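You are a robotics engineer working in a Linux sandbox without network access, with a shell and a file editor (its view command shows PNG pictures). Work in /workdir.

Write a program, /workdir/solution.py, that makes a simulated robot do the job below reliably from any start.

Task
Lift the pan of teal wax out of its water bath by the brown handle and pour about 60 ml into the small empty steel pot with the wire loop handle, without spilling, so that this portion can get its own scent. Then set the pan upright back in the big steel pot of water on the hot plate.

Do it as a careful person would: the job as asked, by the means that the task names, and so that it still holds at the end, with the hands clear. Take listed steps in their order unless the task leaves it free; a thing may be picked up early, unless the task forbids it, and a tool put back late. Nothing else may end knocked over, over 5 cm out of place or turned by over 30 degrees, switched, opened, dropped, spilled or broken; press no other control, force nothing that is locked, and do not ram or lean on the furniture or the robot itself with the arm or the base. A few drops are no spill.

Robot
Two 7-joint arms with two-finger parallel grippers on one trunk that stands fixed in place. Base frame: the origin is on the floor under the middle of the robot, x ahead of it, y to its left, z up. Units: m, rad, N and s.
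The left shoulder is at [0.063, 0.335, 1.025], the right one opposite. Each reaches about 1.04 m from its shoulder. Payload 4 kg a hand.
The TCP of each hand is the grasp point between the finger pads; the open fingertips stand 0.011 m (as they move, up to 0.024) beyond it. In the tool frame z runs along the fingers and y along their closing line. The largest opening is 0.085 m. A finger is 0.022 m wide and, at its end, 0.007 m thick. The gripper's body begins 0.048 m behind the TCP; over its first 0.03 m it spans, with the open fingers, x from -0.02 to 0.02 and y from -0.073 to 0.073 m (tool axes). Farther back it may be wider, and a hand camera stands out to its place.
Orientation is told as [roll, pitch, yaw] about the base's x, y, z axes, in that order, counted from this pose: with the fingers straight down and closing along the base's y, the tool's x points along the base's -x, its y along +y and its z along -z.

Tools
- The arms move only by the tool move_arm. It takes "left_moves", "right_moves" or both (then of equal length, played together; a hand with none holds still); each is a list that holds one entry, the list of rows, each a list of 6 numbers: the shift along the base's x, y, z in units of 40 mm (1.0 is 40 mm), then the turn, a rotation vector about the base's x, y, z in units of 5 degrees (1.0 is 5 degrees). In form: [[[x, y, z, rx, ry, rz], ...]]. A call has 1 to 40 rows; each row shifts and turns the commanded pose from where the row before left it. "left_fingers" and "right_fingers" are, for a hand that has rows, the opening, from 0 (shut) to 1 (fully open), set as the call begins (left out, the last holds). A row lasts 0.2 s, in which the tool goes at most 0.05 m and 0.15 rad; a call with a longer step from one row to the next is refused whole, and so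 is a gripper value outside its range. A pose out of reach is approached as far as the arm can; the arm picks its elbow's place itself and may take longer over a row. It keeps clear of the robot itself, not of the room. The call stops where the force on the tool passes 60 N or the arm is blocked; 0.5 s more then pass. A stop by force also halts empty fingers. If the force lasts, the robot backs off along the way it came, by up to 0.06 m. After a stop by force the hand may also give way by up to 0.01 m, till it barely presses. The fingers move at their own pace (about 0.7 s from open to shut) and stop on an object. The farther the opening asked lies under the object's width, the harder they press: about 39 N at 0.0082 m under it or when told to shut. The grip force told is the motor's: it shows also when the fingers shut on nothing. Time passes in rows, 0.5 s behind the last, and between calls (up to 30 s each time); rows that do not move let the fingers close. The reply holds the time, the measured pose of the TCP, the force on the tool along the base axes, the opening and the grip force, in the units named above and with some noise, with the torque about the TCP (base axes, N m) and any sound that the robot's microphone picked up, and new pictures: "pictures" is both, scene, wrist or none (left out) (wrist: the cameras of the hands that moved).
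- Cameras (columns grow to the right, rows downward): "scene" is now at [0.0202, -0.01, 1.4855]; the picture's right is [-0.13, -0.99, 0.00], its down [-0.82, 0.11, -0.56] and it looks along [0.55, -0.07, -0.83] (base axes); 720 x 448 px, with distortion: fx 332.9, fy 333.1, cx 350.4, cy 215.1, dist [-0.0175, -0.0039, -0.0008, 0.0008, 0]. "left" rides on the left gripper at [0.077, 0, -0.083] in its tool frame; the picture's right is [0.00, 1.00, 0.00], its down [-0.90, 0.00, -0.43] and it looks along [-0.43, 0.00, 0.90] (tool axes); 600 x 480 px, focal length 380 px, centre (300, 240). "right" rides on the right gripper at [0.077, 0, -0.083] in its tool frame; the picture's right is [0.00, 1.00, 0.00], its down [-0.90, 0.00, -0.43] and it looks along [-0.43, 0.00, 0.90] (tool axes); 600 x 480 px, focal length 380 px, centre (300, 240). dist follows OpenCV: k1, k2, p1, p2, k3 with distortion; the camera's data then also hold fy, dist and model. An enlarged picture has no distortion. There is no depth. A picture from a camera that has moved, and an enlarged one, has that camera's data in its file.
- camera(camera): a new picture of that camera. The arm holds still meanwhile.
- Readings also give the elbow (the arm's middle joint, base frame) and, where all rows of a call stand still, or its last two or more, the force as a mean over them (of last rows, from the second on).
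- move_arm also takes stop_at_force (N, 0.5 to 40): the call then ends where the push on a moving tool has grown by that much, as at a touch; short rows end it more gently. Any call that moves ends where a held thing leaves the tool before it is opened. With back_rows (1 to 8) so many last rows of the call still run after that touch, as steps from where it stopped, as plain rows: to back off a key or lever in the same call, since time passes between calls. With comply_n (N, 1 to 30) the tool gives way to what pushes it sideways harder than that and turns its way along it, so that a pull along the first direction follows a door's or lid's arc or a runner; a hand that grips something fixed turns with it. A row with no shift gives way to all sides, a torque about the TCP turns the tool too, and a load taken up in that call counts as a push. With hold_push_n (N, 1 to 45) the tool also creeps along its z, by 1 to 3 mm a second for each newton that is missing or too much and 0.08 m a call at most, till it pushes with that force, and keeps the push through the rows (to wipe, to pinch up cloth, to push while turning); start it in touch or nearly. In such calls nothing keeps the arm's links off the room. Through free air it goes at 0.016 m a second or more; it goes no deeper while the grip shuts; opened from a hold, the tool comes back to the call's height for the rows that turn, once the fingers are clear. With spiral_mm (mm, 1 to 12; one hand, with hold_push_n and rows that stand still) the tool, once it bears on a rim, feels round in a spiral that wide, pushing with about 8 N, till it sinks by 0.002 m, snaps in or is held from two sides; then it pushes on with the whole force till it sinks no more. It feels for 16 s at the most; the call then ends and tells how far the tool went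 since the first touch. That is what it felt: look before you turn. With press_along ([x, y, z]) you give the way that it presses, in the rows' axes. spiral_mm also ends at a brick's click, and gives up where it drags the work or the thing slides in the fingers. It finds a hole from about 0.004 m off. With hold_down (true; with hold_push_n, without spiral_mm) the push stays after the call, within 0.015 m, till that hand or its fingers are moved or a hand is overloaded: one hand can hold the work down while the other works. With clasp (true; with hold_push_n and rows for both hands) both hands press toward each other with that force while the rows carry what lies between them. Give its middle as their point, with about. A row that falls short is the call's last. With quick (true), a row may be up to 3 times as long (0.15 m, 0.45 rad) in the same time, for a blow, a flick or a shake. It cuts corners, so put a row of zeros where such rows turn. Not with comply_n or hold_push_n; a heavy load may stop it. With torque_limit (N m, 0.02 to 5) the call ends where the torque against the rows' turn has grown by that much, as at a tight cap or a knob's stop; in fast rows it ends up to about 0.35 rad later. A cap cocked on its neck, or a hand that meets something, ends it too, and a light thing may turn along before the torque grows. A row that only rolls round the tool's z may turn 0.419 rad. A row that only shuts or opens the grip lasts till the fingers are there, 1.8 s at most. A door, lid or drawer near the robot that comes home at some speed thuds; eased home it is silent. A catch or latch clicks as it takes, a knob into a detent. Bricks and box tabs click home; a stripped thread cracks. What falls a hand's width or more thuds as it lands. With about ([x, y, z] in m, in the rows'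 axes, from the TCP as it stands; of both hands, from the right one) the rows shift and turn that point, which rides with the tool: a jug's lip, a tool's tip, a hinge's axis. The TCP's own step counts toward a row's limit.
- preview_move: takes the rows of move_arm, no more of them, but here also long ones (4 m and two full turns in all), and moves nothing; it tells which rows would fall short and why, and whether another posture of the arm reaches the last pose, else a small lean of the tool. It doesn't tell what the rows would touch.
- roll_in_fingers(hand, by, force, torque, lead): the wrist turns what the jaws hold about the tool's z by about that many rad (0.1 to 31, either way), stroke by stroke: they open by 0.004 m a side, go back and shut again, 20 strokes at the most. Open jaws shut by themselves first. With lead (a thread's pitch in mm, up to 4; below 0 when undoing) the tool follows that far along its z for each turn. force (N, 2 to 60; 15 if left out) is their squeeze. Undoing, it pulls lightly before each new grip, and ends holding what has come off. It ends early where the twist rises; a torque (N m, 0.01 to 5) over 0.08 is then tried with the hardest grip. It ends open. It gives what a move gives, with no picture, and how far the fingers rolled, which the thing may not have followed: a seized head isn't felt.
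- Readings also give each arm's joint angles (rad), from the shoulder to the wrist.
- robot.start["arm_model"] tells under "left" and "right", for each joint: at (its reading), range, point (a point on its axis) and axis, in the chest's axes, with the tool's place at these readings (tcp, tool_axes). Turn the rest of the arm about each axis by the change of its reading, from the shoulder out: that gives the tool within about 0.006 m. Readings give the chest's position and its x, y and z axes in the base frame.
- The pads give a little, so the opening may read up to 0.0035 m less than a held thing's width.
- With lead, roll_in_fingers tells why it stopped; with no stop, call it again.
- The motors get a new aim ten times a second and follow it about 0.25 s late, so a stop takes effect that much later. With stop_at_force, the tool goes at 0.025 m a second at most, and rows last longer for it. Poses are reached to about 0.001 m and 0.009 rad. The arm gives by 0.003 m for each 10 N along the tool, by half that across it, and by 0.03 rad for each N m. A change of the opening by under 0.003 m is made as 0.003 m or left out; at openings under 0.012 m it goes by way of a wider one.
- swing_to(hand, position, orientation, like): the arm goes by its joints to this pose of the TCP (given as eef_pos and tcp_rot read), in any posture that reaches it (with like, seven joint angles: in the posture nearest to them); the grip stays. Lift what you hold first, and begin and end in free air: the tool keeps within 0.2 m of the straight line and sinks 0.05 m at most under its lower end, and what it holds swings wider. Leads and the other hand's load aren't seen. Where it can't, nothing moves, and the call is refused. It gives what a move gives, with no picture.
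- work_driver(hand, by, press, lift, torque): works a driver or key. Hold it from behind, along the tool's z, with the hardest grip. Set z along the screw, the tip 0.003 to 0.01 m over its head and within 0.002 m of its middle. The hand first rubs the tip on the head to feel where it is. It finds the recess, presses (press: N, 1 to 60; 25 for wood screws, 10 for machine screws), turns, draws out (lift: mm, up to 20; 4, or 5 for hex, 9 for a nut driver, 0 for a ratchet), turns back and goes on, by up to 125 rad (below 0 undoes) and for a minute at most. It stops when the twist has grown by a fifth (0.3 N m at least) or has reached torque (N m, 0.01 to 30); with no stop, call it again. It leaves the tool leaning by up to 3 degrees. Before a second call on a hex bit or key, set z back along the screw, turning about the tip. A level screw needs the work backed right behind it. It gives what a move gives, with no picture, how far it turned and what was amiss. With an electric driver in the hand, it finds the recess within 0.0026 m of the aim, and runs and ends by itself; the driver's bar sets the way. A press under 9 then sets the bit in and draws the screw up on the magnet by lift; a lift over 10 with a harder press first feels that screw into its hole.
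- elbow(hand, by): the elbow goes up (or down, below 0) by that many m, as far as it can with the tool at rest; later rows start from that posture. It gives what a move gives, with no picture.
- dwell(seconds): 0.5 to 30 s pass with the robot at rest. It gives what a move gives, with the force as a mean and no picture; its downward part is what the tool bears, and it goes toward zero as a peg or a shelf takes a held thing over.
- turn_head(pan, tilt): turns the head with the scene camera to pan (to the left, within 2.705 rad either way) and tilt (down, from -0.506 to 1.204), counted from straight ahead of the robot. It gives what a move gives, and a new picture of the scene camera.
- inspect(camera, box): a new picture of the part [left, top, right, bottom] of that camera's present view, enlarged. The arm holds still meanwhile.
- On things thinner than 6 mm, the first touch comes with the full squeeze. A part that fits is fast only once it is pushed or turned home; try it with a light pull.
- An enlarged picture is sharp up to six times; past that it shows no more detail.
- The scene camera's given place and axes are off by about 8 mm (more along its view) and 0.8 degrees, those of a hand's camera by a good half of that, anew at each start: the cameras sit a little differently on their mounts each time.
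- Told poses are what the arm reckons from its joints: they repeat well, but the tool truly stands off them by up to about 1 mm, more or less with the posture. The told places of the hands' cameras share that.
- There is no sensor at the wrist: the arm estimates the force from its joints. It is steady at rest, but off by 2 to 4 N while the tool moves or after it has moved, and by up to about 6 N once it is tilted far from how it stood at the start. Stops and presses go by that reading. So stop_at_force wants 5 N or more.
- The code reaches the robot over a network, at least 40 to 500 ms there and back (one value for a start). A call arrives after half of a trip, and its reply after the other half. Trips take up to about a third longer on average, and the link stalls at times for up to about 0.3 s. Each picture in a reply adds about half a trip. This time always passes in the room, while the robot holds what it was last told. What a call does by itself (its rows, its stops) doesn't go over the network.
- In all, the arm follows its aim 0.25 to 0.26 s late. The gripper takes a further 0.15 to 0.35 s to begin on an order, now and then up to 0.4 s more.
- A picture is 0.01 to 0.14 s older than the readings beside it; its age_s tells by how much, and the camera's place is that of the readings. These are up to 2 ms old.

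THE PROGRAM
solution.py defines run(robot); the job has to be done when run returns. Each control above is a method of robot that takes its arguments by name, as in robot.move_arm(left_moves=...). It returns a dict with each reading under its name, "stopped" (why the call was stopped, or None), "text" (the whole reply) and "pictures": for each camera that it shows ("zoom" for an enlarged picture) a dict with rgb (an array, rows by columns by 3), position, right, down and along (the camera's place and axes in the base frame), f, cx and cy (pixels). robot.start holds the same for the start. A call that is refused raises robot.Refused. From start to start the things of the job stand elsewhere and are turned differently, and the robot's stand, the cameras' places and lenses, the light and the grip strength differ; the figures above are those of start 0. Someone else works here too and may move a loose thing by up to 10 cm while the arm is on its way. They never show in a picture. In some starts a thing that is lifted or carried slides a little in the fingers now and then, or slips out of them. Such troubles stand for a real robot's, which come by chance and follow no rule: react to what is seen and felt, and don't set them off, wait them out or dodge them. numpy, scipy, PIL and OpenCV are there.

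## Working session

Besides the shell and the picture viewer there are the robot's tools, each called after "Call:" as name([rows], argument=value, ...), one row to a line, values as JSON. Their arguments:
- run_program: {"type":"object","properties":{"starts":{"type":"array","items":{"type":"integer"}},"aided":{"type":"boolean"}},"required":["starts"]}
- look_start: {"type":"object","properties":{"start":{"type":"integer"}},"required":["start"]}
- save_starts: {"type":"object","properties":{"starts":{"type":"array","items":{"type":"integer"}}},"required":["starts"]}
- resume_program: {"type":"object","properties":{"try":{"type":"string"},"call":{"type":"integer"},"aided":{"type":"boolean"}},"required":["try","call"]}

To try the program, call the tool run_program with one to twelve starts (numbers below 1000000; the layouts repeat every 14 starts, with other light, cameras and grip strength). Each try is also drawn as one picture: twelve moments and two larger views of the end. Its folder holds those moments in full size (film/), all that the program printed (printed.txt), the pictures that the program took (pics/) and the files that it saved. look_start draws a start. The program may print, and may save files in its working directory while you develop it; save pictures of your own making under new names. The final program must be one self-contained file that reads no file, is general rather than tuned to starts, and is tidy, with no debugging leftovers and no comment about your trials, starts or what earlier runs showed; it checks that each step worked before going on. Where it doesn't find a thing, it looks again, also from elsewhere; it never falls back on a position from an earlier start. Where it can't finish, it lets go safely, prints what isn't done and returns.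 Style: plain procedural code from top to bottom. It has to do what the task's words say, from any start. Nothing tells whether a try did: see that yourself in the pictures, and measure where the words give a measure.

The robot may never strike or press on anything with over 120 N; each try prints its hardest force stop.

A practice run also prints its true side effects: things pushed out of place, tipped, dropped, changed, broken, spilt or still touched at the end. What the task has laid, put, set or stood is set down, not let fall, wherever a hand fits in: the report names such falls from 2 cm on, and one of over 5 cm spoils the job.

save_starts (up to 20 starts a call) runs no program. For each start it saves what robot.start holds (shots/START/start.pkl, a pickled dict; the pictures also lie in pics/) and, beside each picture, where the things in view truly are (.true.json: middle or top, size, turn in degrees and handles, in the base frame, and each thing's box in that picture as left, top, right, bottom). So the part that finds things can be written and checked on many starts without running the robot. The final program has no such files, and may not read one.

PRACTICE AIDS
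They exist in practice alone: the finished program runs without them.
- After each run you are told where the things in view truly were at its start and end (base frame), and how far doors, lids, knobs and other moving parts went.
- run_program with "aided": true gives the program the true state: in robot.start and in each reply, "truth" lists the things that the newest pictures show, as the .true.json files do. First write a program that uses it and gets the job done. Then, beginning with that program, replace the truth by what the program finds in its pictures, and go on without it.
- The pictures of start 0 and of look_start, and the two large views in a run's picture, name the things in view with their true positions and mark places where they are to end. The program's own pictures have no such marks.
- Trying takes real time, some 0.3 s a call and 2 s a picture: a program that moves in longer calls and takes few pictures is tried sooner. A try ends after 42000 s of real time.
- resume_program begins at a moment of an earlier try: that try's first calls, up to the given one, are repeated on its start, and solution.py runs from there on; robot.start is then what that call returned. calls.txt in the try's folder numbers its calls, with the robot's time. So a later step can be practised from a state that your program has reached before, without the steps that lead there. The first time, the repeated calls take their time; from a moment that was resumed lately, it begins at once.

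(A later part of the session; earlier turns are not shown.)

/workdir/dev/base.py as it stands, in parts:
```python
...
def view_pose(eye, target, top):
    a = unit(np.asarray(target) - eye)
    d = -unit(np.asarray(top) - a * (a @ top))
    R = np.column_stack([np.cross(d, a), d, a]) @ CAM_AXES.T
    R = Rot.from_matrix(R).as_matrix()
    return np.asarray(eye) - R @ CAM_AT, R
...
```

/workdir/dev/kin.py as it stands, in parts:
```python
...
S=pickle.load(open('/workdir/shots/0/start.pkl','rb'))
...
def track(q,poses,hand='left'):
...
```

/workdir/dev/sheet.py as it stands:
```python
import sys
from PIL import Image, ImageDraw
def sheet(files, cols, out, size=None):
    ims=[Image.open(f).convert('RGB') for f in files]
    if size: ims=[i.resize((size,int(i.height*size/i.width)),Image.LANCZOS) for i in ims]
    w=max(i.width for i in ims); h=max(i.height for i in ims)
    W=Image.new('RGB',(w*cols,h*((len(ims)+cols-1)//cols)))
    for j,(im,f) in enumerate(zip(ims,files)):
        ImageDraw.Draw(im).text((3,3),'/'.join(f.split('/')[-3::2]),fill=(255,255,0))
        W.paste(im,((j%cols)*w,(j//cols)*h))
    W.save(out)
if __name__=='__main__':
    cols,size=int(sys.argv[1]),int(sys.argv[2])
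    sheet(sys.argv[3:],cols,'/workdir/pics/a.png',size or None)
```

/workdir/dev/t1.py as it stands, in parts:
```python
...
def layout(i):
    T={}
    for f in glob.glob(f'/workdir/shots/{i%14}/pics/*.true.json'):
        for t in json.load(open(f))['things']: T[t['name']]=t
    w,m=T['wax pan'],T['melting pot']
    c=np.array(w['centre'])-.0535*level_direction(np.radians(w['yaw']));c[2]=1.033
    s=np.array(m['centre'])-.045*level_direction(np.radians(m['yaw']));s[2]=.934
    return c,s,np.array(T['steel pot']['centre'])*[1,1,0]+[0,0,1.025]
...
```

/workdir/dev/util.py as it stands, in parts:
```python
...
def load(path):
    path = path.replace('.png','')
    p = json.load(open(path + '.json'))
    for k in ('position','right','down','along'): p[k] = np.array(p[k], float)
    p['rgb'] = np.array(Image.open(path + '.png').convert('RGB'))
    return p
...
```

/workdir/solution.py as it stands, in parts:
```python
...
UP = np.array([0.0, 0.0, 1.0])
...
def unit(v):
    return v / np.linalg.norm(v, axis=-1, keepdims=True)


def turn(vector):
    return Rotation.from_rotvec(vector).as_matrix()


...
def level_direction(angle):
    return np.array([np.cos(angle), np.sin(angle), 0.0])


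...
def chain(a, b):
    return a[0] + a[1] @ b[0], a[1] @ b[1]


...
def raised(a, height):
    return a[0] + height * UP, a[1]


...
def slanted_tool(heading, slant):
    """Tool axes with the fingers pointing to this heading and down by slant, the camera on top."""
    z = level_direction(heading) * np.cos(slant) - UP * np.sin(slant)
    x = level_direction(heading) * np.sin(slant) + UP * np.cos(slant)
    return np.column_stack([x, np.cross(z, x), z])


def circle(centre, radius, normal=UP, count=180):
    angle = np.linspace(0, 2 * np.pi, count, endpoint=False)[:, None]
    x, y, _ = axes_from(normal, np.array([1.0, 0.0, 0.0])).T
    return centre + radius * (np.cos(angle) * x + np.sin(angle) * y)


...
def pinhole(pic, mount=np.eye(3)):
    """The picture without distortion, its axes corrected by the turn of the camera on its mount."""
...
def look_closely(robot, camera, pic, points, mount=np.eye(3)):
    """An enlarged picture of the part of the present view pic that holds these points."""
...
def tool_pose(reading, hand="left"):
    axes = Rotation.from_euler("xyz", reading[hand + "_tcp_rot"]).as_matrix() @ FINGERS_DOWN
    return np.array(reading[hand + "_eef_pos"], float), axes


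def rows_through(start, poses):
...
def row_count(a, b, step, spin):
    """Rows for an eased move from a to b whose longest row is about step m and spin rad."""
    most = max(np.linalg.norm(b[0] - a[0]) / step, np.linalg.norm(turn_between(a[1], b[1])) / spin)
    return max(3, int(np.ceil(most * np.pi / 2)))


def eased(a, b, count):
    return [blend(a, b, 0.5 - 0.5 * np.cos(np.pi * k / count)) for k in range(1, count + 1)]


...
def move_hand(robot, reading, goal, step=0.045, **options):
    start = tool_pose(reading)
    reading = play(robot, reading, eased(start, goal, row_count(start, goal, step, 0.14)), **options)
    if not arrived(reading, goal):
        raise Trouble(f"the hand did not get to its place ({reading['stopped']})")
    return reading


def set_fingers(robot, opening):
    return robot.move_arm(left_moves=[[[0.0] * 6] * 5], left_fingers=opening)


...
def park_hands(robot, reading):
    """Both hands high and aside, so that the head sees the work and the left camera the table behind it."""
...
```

View /workdir/pics/a.png

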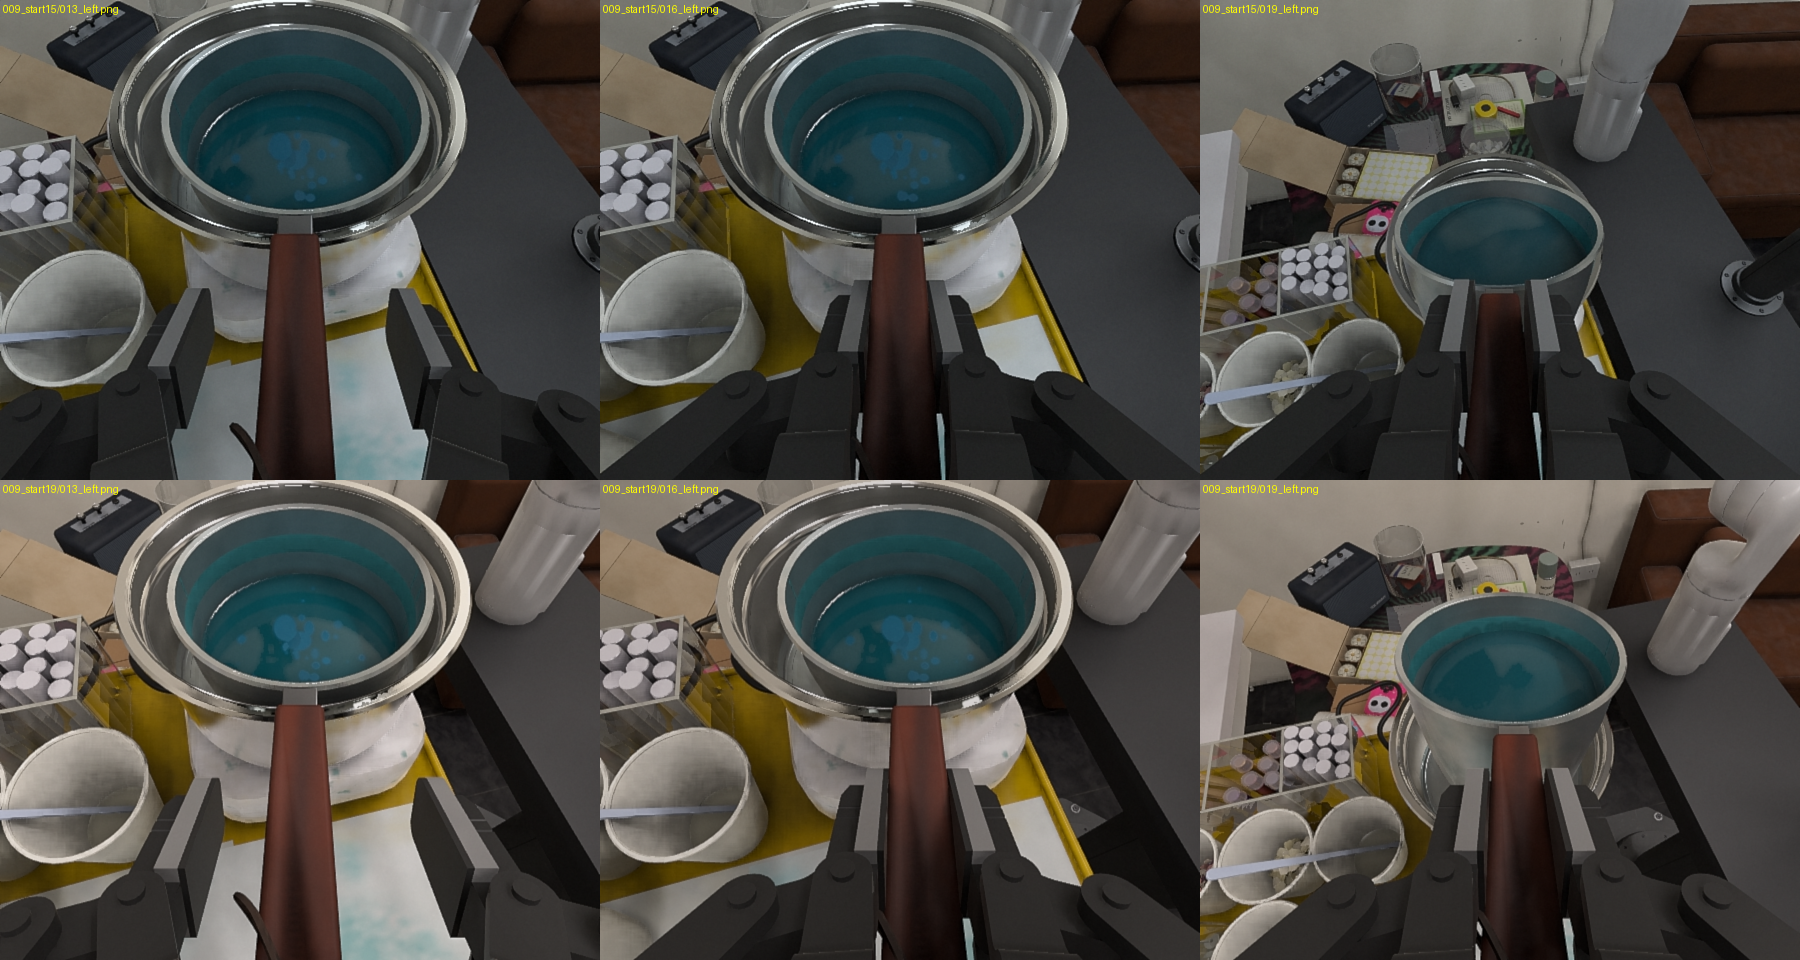

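```bash
cd /workdir; cp solution.py dev/lib2.py; cat > dev/x1.py <<'EOF'


def gp(pan, at, slant, dz):
    return chain(pan, (np.array([at, 0, dz]), slanted_tool(np.pi, np.radians(slant))))


def true_pan(reading):
    T = reading["truth"]; T = T if isinstance(T, list) else T["things"]
    w = [t for t in T if t["name"] == "wax pan"][0]
    return w


def run(robot):
    reading = park_hands(robot, robot.start)
    reading = robot.turn_head(pan=0.0, tilt=0.9)
    reading = set_fingers(robot, 0.5)
    for at, slant, dz, opening in TRIALS:
        w = true_pan(robot.camera(camera="scene"))
        c = np.array(w["centre"]) - 0.0535 * level_direction(np.radians(w["yaw"])); c[2] = 1.033
        pan = c, turn(UP * np.radians(w["yaw"]))
        g = gp(pan, at, slant, dz)
        try:
            reading = move_hand(robot, reading, raised(g, 0.06))
            reading = move_hand(robot, reading, g, step=0.02, stop_at_force=10)
        except Trouble as e:
            print(at, slant, dz, "blocked", tool_pose(reading)[0] - g[0]); reading = robot.dwell(seconds=0.5)
            print(tool_pose(reading)[0] - g[0])
            reading = move_hand(robot, reading, raised(tool_pose(reading), 0.06)); continue
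        reading = set_fingers(robot, opening)
        f0 = np.r_[reading["left_force"], reading["left_moment"]]
        reading = move_hand(robot, reading, raised(g, 0.03), step=0.015)
        reading = robot.dwell(seconds=2)
        w2 = true_pan(robot.camera(camera="left"))
        print((at, slant, dz, opening), "rise", round(w2["centre"][2] - w["centre"][2], 4), "size", w2["size"], "w", reading["left_width"], reading["left_grip_force"], (np.r_[reading["left_force"], reading["left_moment"]] - f0).round(2), w2.get("tilt"))
        reading = move_hand(robot, reading, raised(g, 0.001), step=0.01)
        reading = set_fingers(robot, 0.5)
        reading = move_hand(robot, reading, raised(g, 0.06))
    print(w2)
EOF
cat dev/lib2.py dev/x1.py > solution.py; echo "TRIALS=[(.108,35,.003,0),(.108,35,.008,0),(.108,35,-.002,0),(.095,35,.003,0),(.108,20,.003,0),(.108,10,.003,0),(.097,20,.003,0),(.097,28,.003,0)]" >> solution.py
```

```text
(no output)
```

Call:
run_program(starts=[15], aided=true)

```text
start 15: the program ran to its end; ended at 149 s after 83 calls; force stops 0; side effects: none; picture: runs/010_start15/film.png
truly, at the start (base frame, m): wax pan middle [0.345, 0.041, 0.998], turned 76.0 degrees; melting pot middle [0.919, 0.019, 0.909], turned -87.0 degrees; steel pot middle [0.331, -0.028, 0.987], turned -90.0 degrees; glitter tube cap middle [0.536, -0.081, 0.951], turned -90.0 degrees; glue stick middle [0.483, -0.084, 0.925], turned -17.0 degrees; glue stick middle [0.469, -0.079, 0.923], turned -42.0 degrees; flower glass middle [0.436, 0.28, 0.913], turned -87.0 degrees; glue stick middle [0.469, -0.065, 0.927], turned -23.0 degrees; glue stick middle [0.497, -0.079, 0.927], turned -69.0 degrees; flower glass middle [0.379, 0.279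, 0.913], turned -52.0 degrees; glue stick middle [0.483, -0.07, 0.925], turned -9.0 degrees; glitter tube cap middle [0.54, -0.065, 0.951], turned -90.0 degrees; glue stick middle [0.511, -0.084, 0.926], turned -45.0 degrees; plastic stirrer middle [0.491, 0.029, 0.949], turned 13.0 degrees; glue stick middle [0.497, -0.065, 0.928], turned -83.0 degrees; glitter tube cap middle [0.534, -0.049, 0.951], turned -90.0 degrees
truly, at the end (base frame, m): wax pan middle [0.348, 0.045, 0.998], turned 77.0 degrees; melting pot middle [0.919, 0.019, 0.909], turned -87.0 degrees; steel pot middle [0.334, -0.016, 0.987], turned -89.0 degrees; plastic stirrer middle [0.491, 0.029, 0.949], turned 13.0 degrees; hot plate middle [0.331, -0.028, 0.915], turned -90.0 degrees; set wax cup middle [0.463, 0.023, 0.916], turned -38.0 degrees; paper towel middle [0.349, 0.148, 0.881], its own corners [[0.246, 0.242, 0.88], [0.245, 0.057, 0.88], [0.452, 0.055, 0.881], [0.453, 0.24, 0.881]], 100% lying open; glue stick middle [0.469, -0.036, 0.924], turned -57.0 degrees; glue stick middle [0.483, -0.041, 0.927], turned -56.0 degrees; glue stick middle [0.469, -0.051, 0.924], turned -3.0 degrees; heat dial middle [0.241, -0.039, 0.912], turned to 0.0 degrees (shut 0.0, open 210.0); stirring spoon middle [0.36, 0.22, 0.887], turned 2.0 degrees; glue stick middle [0.469, -0.065, 0.927], turned -23.0 degrees; glue stick middle [0.483, -0.056, 0.925], turned -51.0 degrees; set wax cup middle [0.535, 0.091, 0.916], turned 94.0 degrees; glue stick middle [0.497, -0.051, 0.924], turned -11.0 degrees
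truly, parts that move: heat dial turns from 0 (shut) to 210 (open) degrees: 0 at the start, 0 to 0 on the way, 0 at the end
(0.108, 35, 0.003, 0) rise 0.022 size [0.217, 0.11, 0.088] w 0.0187 25.2 [ 2.8  -2.2  -3.    0.47  0.02 -0.32] 6
(0.108, 35, 0.008, 0) rise 0.017 size [0.217, 0.11, 0.088] w 0.0185 25.5 [-0.6  -1.1  -3.2  -0.07 -0.05 -0.2 ] 11
(0.108, 35, -0.002, 0) rise 0.014 size [0.217, 0.11, 0.088] w 0.0209 24.8 [ 0.    0.7  -2.2   0.23 -0.14  0.05] 9
(0.095, 35, 0.003, 0) rise 0.019 size [0.217, 0.11, 0.088] w 0.018 25.0 [-1.7   0.2  -4.9   0.32  0.01  0.03] 10
(0.108, 20, 0.003, 0) rise 0.014 size [0.217, 0.11, 0.088] w 0.0235 23.8 [-1.1   1.1  -2.8   0.14 -0.16  0.1 ] 9
(0.108, 10, 0.003, 0) rise 0.011 size [0.217, 0.11, 0.088] w 0.0229 23.3 [-2.1  -1.9  -6.1   0.18 -0.15 -0.12] 5
(0.097, 20, 0.003, 0) rise 0.021 size [0.217, 0.11, 0.088] w 0.0297 20.9 [-0.8   0.2  -4.5   0.33 -0.23  0.14] 5
(0.097, 28, 0.003, 0) rise 0.015 size [0.217, 0.11, 0.088] w 0.02 24.3 [-0.2   1.4  -5.4  -0.28  0.02 -0.09] 10
{'name': 'wax pan', 'centre': [0.35, 0.052, 1.013], 'size': [0.217, 0.11, 0.088], 'yaw': 77.0, 'tilt': 10, 'foot_top_z': [0.951, 1.075], 'handles': [[0.363, 0.108, 1.061]]}
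```

```bash
cd /workdir; cat > dev/p6.py <<'EOF'
from kin import *
import t1, solution as so
st=pickle.load(open(f'/workdir/shots/1/start.pkl','rb'))
g2=(np.array([.45,-.35,1.26]),so.turn([0,0,-.7])@so.turn([0,-.3,0])@so.FINGERS_DOWN)
for eye in ([.55,-.05,1.12],[.58,0,1.12],[.6,.04,1.14],[.52,-.1,1.12]):
  for top in (UP,-UP,[1,0,0],[-1,0,0],[0,1,0],[0,-1,0]):
    v=view_pose(np.array(eye),np.array([.36,.11,1.05]),np.array(top))
    o=track(st['right_joint angles'],[g2,v],'right')[1]
    if o[1]<.002: print(eye,top,v[0].round(2),o[0].round(2),round(o[3],2),o[2][3].round(2),o[2][5].round(2))
EOF
cd dev; python3 p6.py
```

```text
[0.55, -0.05, 1.12] [0. 0. 1.] [0.48 0.01 1.06] [-0.03  1.35 -0.77  0.86 -0.8   1.9   1.93] 1.76 [ 0.47 -0.35  1.12] [ 0.71 -0.19  1.01]
[0.55, -0.05, 1.12] [1, 0, 0] [ 0.45 -0.01  1.1 ] [-0.4   0.8  -0.95  1.48 -0.61  1.23  0.1 ] 1.23 [ 0.33 -0.45  1.32] [ 0.56 -0.27  1.22]
[0.55, -0.05, 1.12] [0, 1, 0] [ 0.45 -0.01  1.08] [-0.41  0.95 -0.92  1.53 -0.74  1.26  0.78] 1.26 [ 0.37 -0.47  1.27] [ 0.58 -0.29  1.13]
[0.58, 0, 1.12] [1, 0, 0] [0.47 0.02 1.11] [-0.15  0.97 -1.    1.04 -0.34  1.54 -0.25] 1.54 [ 0.4  -0.39  1.27] [ 0.64 -0.19  1.24]
[0.58, 0, 1.12] [0, 1, 0] [0.47 0.02 1.09] [-0.26  1.18 -1.16  1.12 -0.36  1.46  0.39] 1.46 [ 0.43 -0.44  1.19] [ 0.66 -0.22  1.15]
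[0.6, 0.04, 1.14] [0, 1, 0] [0.49 0.04 1.1 ] [-0.02  1.26 -1.25  0.67 -0.18  1.79  0.24] 1.77 [ 0.46 -0.35  1.16] [ 0.71 -0.17  1.18]
[0.52, -0.1, 1.12] [0. 0. 1.] [ 0.46 -0.02  1.06] [ 0.01  1.09 -0.2   1.29 -1.19  1.97  2.34] 1.75 [ 0.43 -0.33  1.22] [ 0.65 -0.27  1.  ]
[0.52, -0.1, 1.12] [1, 0, 0] [ 0.43 -0.04  1.1 ] [-0.51  0.6  -0.77  1.81 -0.97  1.16  0.49] 1.16 [ 0.26 -0.45  1.38] [ 0.48 -0.32  1.19]
[0.52, -0.1, 1.12] [0, 1, 0] [ 0.43 -0.04  1.08] [-0.35  0.71 -0.5   1.83 -1.16  1.37  1.25] 1.37 [ 0.31 -0.43  1.35] [ 0.5  -0.34  1.11]
```

```bash
cd /workdir; cat > dev/x2.py <<'EOF'

CAM_AT = np.array([0.077, 0, -0.083])
CAM_AXES = np.array([[0, 1, 0], [-0.9026, 0, -0.4305], [-0.4305, 0, 0.9026]]).T
def view_pose(eye, target, top):
    a = unit(np.asarray(target) - eye)
    d = -unit(np.asarray(top) - a * (a @ top))
    R = Rotation.from_matrix(np.column_stack([np.cross(d, a), d, a]) @ CAM_AXES.T).as_matrix()
    return np.asarray(eye) - R @ CAM_AT, R

def gp(pan, at, slant, dz):
    return chain(pan, (np.array([at, 0, dz]), slanted_tool(np.pi, np.radians(slant))))

def true_pan(reading):
    T = reading["truth"]; T = T if isinstance(T, list) else T["things"]
    return [t for t in T if t["name"] == "wax pan"][0]

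def run(robot):
    reading = park_hands(robot, robot.start)
    reading = robot.turn_head(pan=0.0, tilt=0.9)
    reading = set_fingers(robot, 0.5)
    v = view_pose(np.array([0.61, 0.01, 1.13]), np.array([0.36, 0.11, 1.05]), np.array([1.0, 0, 0]))
    a = tool_pose(reading, "right")
    reading = robot.move_arm(right_moves=[rows_through(a, eased(a, v, row_count(a, v, .045, .14)))], pictures="wrist")
    rp = pinhole(reading["pictures"]["right"])
    for at, slant, dz, after in TRIALS:
        w = true_pan(robot.camera(camera="scene"))
        c = np.array(w["centre"]) - 0.0535 * level_direction(np.radians(w["yaw"])); c[2] = 1.033
        pan = c, turn(UP * np.radians(w["yaw"]))
        g = gp(pan, at, slant, dz)
        reading = move_hand(robot, reading, raised(g, 0.06))
        reading = move_hand(robot, reading, g, step=0.02, stop_at_force=10)
        reading = set_fingers(robot, 0)
        print((at, slant, dz, after), "w", reading["left_width"], reading["left_grip_force"])
        box = circle(g[0] + 0.03 * pan[1][:, 0] + 0.01 * UP, 0.07)
        look_closely(robot, "right", rp, box)
        g2 = gp(pan, at, after, dz)
        for h in (0.02, 0.05):
            reading = move_hand(robot, reading, raised(g2, h), step=0.008)
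            reading = robot.dwell(seconds=2)
            w2 = true_pan(robot.camera(camera="left"))
            print("    ", h, "foot", w2.get("foot_top_z"), "tilt", w2.get("tilt"), "centre", w2["centre"], "w", reading["left_width"], reading["left_grip_force"])
        look_closely(robot, "right", rp, box + 0.05 * UP)
        reading = move_hand(robot, reading, raised(g2, 0.002), step=0.01)
        reading = set_fingers(robot, 0.5)
        reading = move_hand(robot, reading, raised(g, 0.06))
EOF
cat dev/lib2.py dev/x2.py > solution.py; echo "TRIALS=[(.095,35,.003,20),(.090,35,.005,20),(.092,30,.005,20)]" >> solution.py
```

```text
(no output)
```

Call:
run_program(starts=[15], aided=true)

```text
start 15: the program ran to its end; ended at 87 s after 49 calls; force stops 0; side effects: none; picture: runs/011_start15/film.png
truly, at the start (base frame, m): wax pan middle [0.345, 0.041, 0.998], turned 76.0 degrees; melting pot middle [0.919, 0.019, 0.909], turned -87.0 degrees; steel pot middle [0.331, -0.028, 0.987], turned -90.0 degrees; glitter tube cap middle [0.536, -0.081, 0.951], turned -90.0 degrees; glue stick middle [0.483, -0.084, 0.925], turned -17.0 degrees; glue stick middle [0.469, -0.079, 0.923], turned -42.0 degrees; flower glass middle [0.436, 0.28, 0.913], turned -87.0 degrees; glue stick middle [0.469, -0.065, 0.927], turned -23.0 degrees; glue stick middle [0.497, -0.079, 0.927], turned -69.0 degrees; flower glass middle [0.379, 0.279, 0.913], turned -52.0 degrees; glue stick middle [0.483, -0.07, 0.925], turned -9.0 degrees; glitter tube cap middle [0.54, -0.065, 0.951], turned -90.0 degrees; glue stick middle [0.511, -0.084, 0.926], turned -45.0 degrees; plastic stirrer middle [0.491, 0.029, 0.949], turned 13.0 degrees; glue stick middle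 [0.497, -0.065, 0.928], turned -83.0 degrees; glitter tube cap middle [0.534, -0.049, 0.951], turned -90.0 degrees
truly, at the end (base frame, m): wax pan middle [0.343, 0.034, 0.998], turned 76.0 degrees; melting pot middle [0.919, 0.019, 0.909], turned -87.0 degrees; steel pot middle [0.332, -0.019, 0.987], turned -87.0 degrees; plastic stirrer middle [0.491, 0.029, 0.949], turned 13.0 degrees; hot plate middle [0.331, -0.028, 0.915], turned -90.0 degrees; set wax cup middle [0.463, 0.023, 0.916], turned -38.0 degrees; paper towel middle [0.349, 0.148, 0.881], its own corners [[0.246, 0.242, 0.88], [0.245, 0.057, 0.88], [0.452, 0.055, 0.881], [0.453, 0.24, 0.881]], 100% lying open; glue stick middle [0.469, -0.036, 0.924], turned -57.0 degrees; glue stick middle [0.469, -0.051, 0.924], turned -3.0 degrees; glue stick middle [0.483, -0.041, 0.927], turned -56.0 degrees; heat dial middle [0.241, -0.039, 0.912], turned to 0.0 degrees (shut 0.0, open 210.0); glue stick middle [0.469, -0.065, 0.927], turned -23.0 degrees; glue stick middle [0.483, -0.056, 0.925], turned -51.0 degrees; stirring spoon middle [0.36, 0.22, 0.887], turned 2.0 degrees; glue stick middle [0.497, -0.051, 0.924], turned -11.0 degrees; glue stick middle [0.483, -0.07, 0.925], turned -9.0 degrees
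truly, parts that move: heat dial turns from 0 (shut) to 210 (open) degrees: 0 at the start, 0 to 0 on the way, 0 at the end
(0.095, 35, 0.003, 20) w 0.0176 25.2
     0.02 foot [0.964, 1.063] tilt 3 centre [0.345, 0.04, 1.014] w 0.018 25.2
     0.05 foot [0.977, 1.086] tilt 5 centre [0.346, 0.046, 1.031] w 0.0176 25.4
(0.09, 35, 0.005, 20) w 0.0176 25.1
     0.02 foot [0.952, 1.059] tilt 5 centre [0.344, 0.039, 1.005] w 0.0176 25.3
     0.05 foot [0.969, 1.09] tilt 9 centre [0.346, 0.043, 1.03] w 0.0172 26.1
(0.092, 30, 0.005, 20) w 0.0167 25.4
     0.02 foot [0.953, 1.055] tilt 3 centre [0.345, 0.044, 1.004] w 0.0167 25.9
     0.05 foot [0.97, 1.092] tilt 9 centre [0.346, 0.05, 1.031] w 0.0167 25.8
```

```bash
cd /workdir/dev; python3 sheet.py 3 600 $(ls ../runs/011_start15/pics/*_zoom.png | sed -n '1p;3p;5p') $(ls ../runs/011_start15/pics/*_zoom.png | sed -n '2p;4p;6p')
```

```text
(no output)
```

View /workdir/pics/a.png

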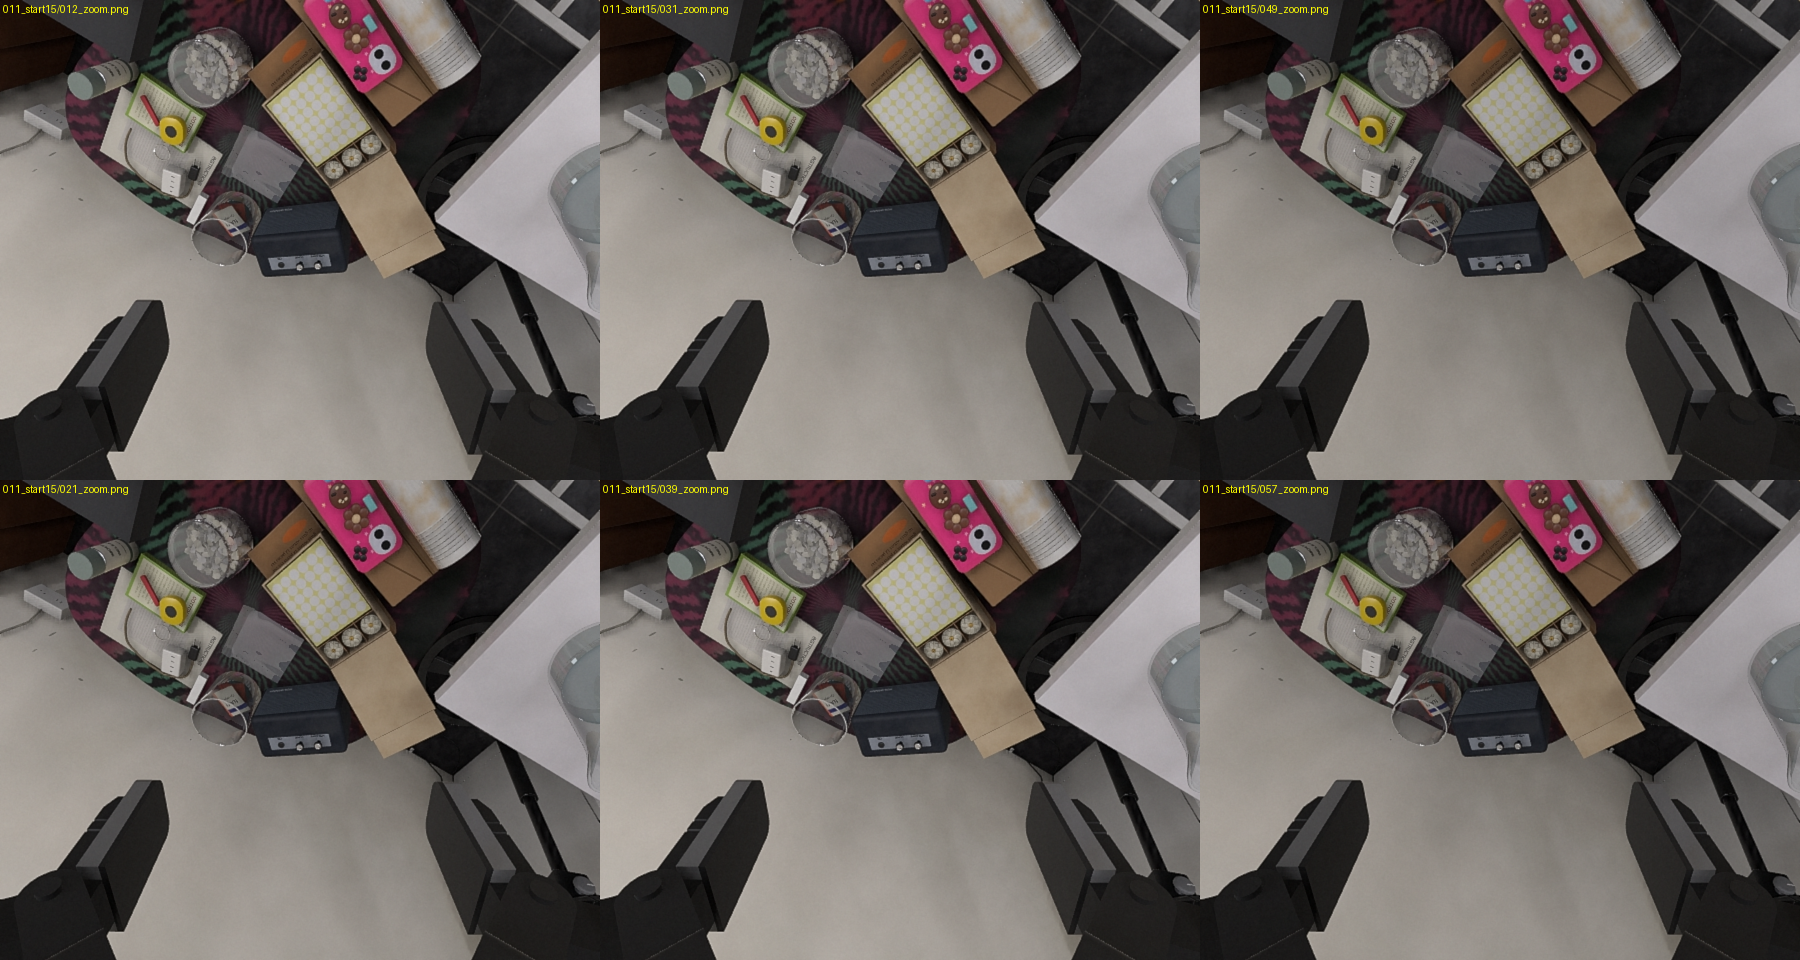

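```bash
cd /workdir/dev; head -8 ../runs/011_start15/calls.txt; ls ../runs/011_start15/pics/*.png | xargs -n1 basename | tr '\n' ' '; cat ../runs/011_start15/pics/012_zoom.json; python3 sheet.py 3 600 $(ls ../runs/011_start15/pics/*_left.png | tail -6)
```

```text
1 6.5 s move_arm
2 7.7 s turn_head
3 10.3 s move_arm
4 13.1 s move_arm
5 13.4 s camera
6 17.0 s move_arm
7 20.1 s move_arm
8 22.4 s move_arm
000_left.png 000_right.png 000_scene.png 003_scene.png 005_right.png 007_scene.png 012_zoom.png 016_left.png 019_left.png 021_zoom.png 026_scene.png 031_zoom.png 034_left.png 038_left.png 039_zoom.png 044_scene.png 049_zoom.png 052_left.png 056_left.png 057_zoom.png {"position": [0.4272, -0.1976, 1.3018], "right": [0.8662, 0.4701, -0.1696], "down": [0.4766, -0.6747, 0.5636], "along": [0.1506, -0.569, -0.8085], "f": 379.8, "cx": 300.0, "cy": 240.0, "age_s": 0.042}
```

View /workdir/pics/a.png

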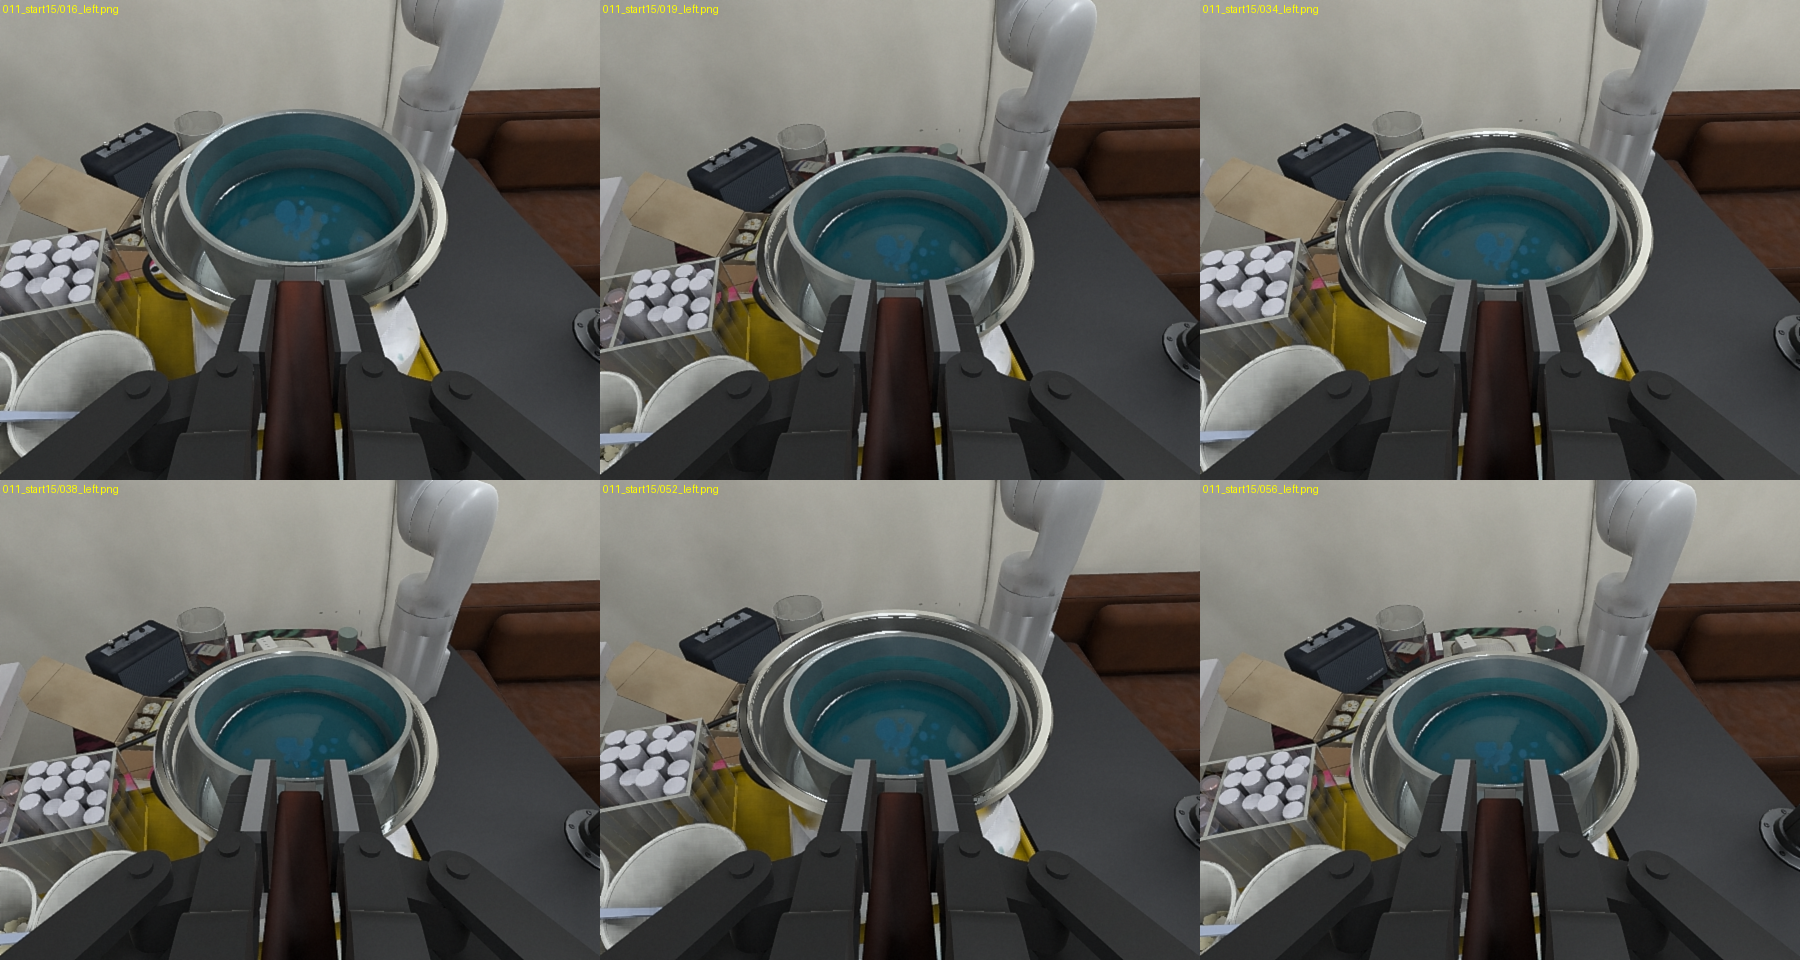

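```bash
cd /workdir/dev
cat > p7.py <<'EOF'
from kin import *
import t1, solution as so
m=S['arm_model']['left']; print(np.round(m['point'],3), m['tcp'])
def level_tool(h,cam=1):
    z=so.level_direction(h); x=cam*np.cross(z,UP); return np.column_stack([x,np.cross(z,x),z])
for beta in (0,12):
 for cam in (1,-1):
  print('beta',beta,'cam',cam)
  for i in range(14):
    st=pickle.load(open(f'/workdir/shots/{i}/start.pkl','rb'))
    c,s,b=t1.layout(i); u=so.level_direction(np.radians(76)); R=level_tool(np.radians(-104+beta),cam)
    g=c+.105*u+[0,0,.003]
    ps=[(g-.08*R[:,2]+.12*UP,R),(g-.08*R[:,2],R),(g,R),(g+.13*UP,R)]
    o=track(st['left_joint angles'],ps)
    if i in (0,1,5,8,12): print(i,c[:2].round(2),'err',[round(x[1],3) for x in o],'q',o[1][0].round(2),o[2][0].round(2),'elb',o[2][2][3].round(2),'wr',o[2][2][5].round(2))
EOF
python3 p7.py
```

```text
[[ 0.06   0.33  -0.128]
 [ 0.063  0.335  0.   ]
 [ 0.067  0.339  0.21 ]
 [ 0.065  0.333  0.421]
 [ 0.238  0.233  0.482]
 [ 0.327  0.185  0.513]
 [ 0.327  0.185  0.345]] [0.3272, 0.1848, 0.2033]
beta 0 cam 1
0 [ 0.38 -0.06] err [np.float64(0.0), np.float64(0.0), np.float64(0.0), np.float64(0.0)] q [-0.9   1.63 -1.63  1.82  0.09  0.9   3.05] [-0.76  1.62 -1.61  1.92  0.1   0.66  3.05] elb [0.36 0.63 1.01] wr [0.48 0.34 1.04]
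1 [ 0.33 -0.01] err [np.float64(0.0), np.float64(0.0), np.float64(0.0), np.float64(0.0)] q [-1.08  1.63 -1.62  1.94  0.08  0.96  3.05] [-0.93  1.62 -1.61  2.07  0.09  0.68  3.05] elb [0.3  0.68 1.01] wr [0.43 0.39 1.04]
5 [ 0.43 -0.11] err [np.float64(0.0), np.float64(0.0), np.float64(0.0), np.float64(0.0)] q [-0.73  1.63 -1.63  1.67  0.1   0.89  3.05] [-0.6   1.62 -1.62  1.74  0.11  0.68  3.05] elb [0.4  0.58 1.01] wr [0.53 0.29 1.04]
8 [ 0.33 -0.11] err [np.float64(0.0), np.float64(0.0), np.float64(0.0), np.float64(0.0)] q [-0.86  1.61 -1.61  2.02  0.09  0.66  3.05] [-0.67  1.6  -1.59  2.08  0.1   0.41  3.05] elb [0.38 0.6  1.02] wr [0.43 0.29 1.04]
12 [ 0.43 -0.01] err [np.float64(0.0), np.float64(0.0), np.float64(0.0), np.float64(0.0)] q [-0.91  1.63 -1.65  1.6   0.1   1.13  3.05] [-0.8   1.63 -1.64  1.73  0.11  0.9   3.05] elb [0.34 0.64 1.01] wr [0.53 0.39 1.04]
beta 0 cam -1
0 [ 0.38 -0.06] err [np.float64(0.0), np.float64(0.0), np.float64(0.0), np.float64(0.0)] q [-0.85  1.24 -1.17  1.82 -0.54  1.04  0.53] [-0.72  1.26 -1.23  1.92 -0.63  0.8   0.6 ] elb [0.35 0.6  1.16] wr [0.48 0.34 1.04]
1 [ 0.33 -0.01] err [np.float64(0.0), np.float64(0.0), np.float64(0.0), np.float64(0.0)] q [-0.96  1.09 -1.    1.95 -0.64  1.19  0.72] [-0.84  1.11 -1.07  2.08 -0.78  0.96  0.82] elb [0.3  0.61 1.22] wr [0.43 0.39 1.04]
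5 [ 0.43 -0.11] err [np.float64(0.0), np.float64(0.0), np.float64(0.0), np.float64(0.0)] q [-0.69  1.28 -1.18  1.67 -0.55  1.01  0.48] [-0.56  1.3  -1.23  1.74 -0.62  0.8   0.53] elb [0.4  0.55 1.14] wr [0.53 0.29 1.04]
8 [ 0.33 -0.11] err [np.float64(0.0), np.float64(0.0), np.float64(0.0), np.float64(0.0)] q [-0.73  1.07 -1.    2.02 -0.86  0.99  0.86] [-0.58  1.12 -1.08  2.09 -1.04  0.77  0.99] elb [0.37 0.54 1.21] wr [0.43 0.29 1.04]
12 [ 0.43 -0.01] err [np.float64(0.0), np.float64(0.0), np.float64(0.0), np.float64(0.0)] q [-0.9   1.43 -1.38  1.6  -0.22  1.15  0.21] [-0.8   1.43 -1.4   1.73 -0.25  0.92  0.24] elb [0.34 0.64 1.09] wr [0.53 0.39 1.04]
beta 12 cam 1
0 [ 0.38 -0.06] err [np.float64(0.0), np.float64(0.0), np.float64(0.0), np.float64(0.0)] q [-1.05  1.61 -1.6   2.08  0.09  0.57  3.05] [-0.84  1.6  -1.59  2.13  0.1   0.32  3.05] elb [0.33 0.65 1.02] wr [0.42 0.35 1.04]
1 [ 0.33 -0.01] err [np.float64(0.0), np.float64(0.0), np.float64(0.0), np.float64(0.0)] q [-1.24  1.62 -1.61  2.18  0.08  0.68  3.05] [-1.03  1.6  -1.59  2.27  0.09  0.37  3.05] elb [0.27 0.7  1.02] wr [0.37 0.4  1.04]
5 [ 0.43 -0.11] err [np.float64(0.0), np.float64(0.0), np.float64(0.0), np.float64(0.0)] q [-0.86  1.61 -1.6   1.95  0.1   0.52  3.05] [-0.67  1.6  -1.59  1.96  0.1   0.32  3.05] elb [0.38 0.6  1.02] wr [0.47 0.3  1.04]
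8 [ 0.33 -0.11] err [np.float64(0.0), np.float64(0.0), np.float64(0.0), np.float64(0.0)] q [-0.97  1.59 -1.58  2.27  0.09  0.3   3.05] [-0.71  1.58 -1.57  2.29  0.1   0.03  3.05] elb [0.37 0.61 1.03] wr [0.37 0.3  1.04]
12 [ 0.43 -0.01] err [np.float64(0.0), np.float64(0.0), np.float64(0.0), np.float64(0.0)] q [-1.07  1.62 -1.62  1.87  0.09  0.81  3.05] [-0.91  1.61 -1.61  1.95  0.1   0.58  3.05] elb [0.31 0.67 1.01] wr [0.47 0.4  1.04]
beta 12 cam -1
0 [ 0.38 -0.06] err [np.float64(0.0), np.float64(0.0), np.float64(0.0), np.float64(0.0)] q [-0.9   1.03 -0.96  2.09 -0.96  0.98  0.96] [-0.74  1.09 -1.05  2.14 -1.17  0.76  1.11] elb [0.33 0.58 1.23] wr [0.42 0.35 1.04]
1 [ 0.33 -0.01] err [np.float64(0.0), np.float64(0.0), np.float64(0.0), np.float64(0.0)] q [-0.93  0.86 -0.69  2.19 -0.96  1.25  1.12] [-0.77  0.89 -0.77  2.28 -1.19  1.07  1.26] elb [0.29 0.56 1.29] wr [0.37 0.4  1.04]
5 [ 0.43 -0.11] err [np.float64(0.0), np.float64(0.0), np.float64(0.0), np.float64(0.0)] q [-0.68  1.01 -0.87  1.96 -1.11  1.01  0.99] [-0.52  1.04 -0.94  1.97 -1.28  0.85  1.1 ] elb [0.37 0.52 1.24] wr [0.47 0.3  1.04]
8 [ 0.33 -0.11] err [np.float64(0.0), np.float64(0.0), np.float64(0.0), np.float64(0.0)] q [-0.6   0.82 -0.61  2.29 -1.3   1.18  1.34] [-0.4   0.85 -0.7   2.3  -1.58  1.06  1.47] elb [0.35 0.46 1.31] wr [0.37 0.3  1.04]
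12 [ 0.43 -0.01] err [np.float64(0.0), np.float64(0.0), np.float64(0.0), np.float64(0.0)] q [-1.04  1.3  -1.26  1.87 -0.48  0.91  0.47] [-0.9   1.34 -1.31  1.95 -0.56  0.68  0.53] elb [0.31 0.65 1.13] wr [0.47 0.4  1.04]
```

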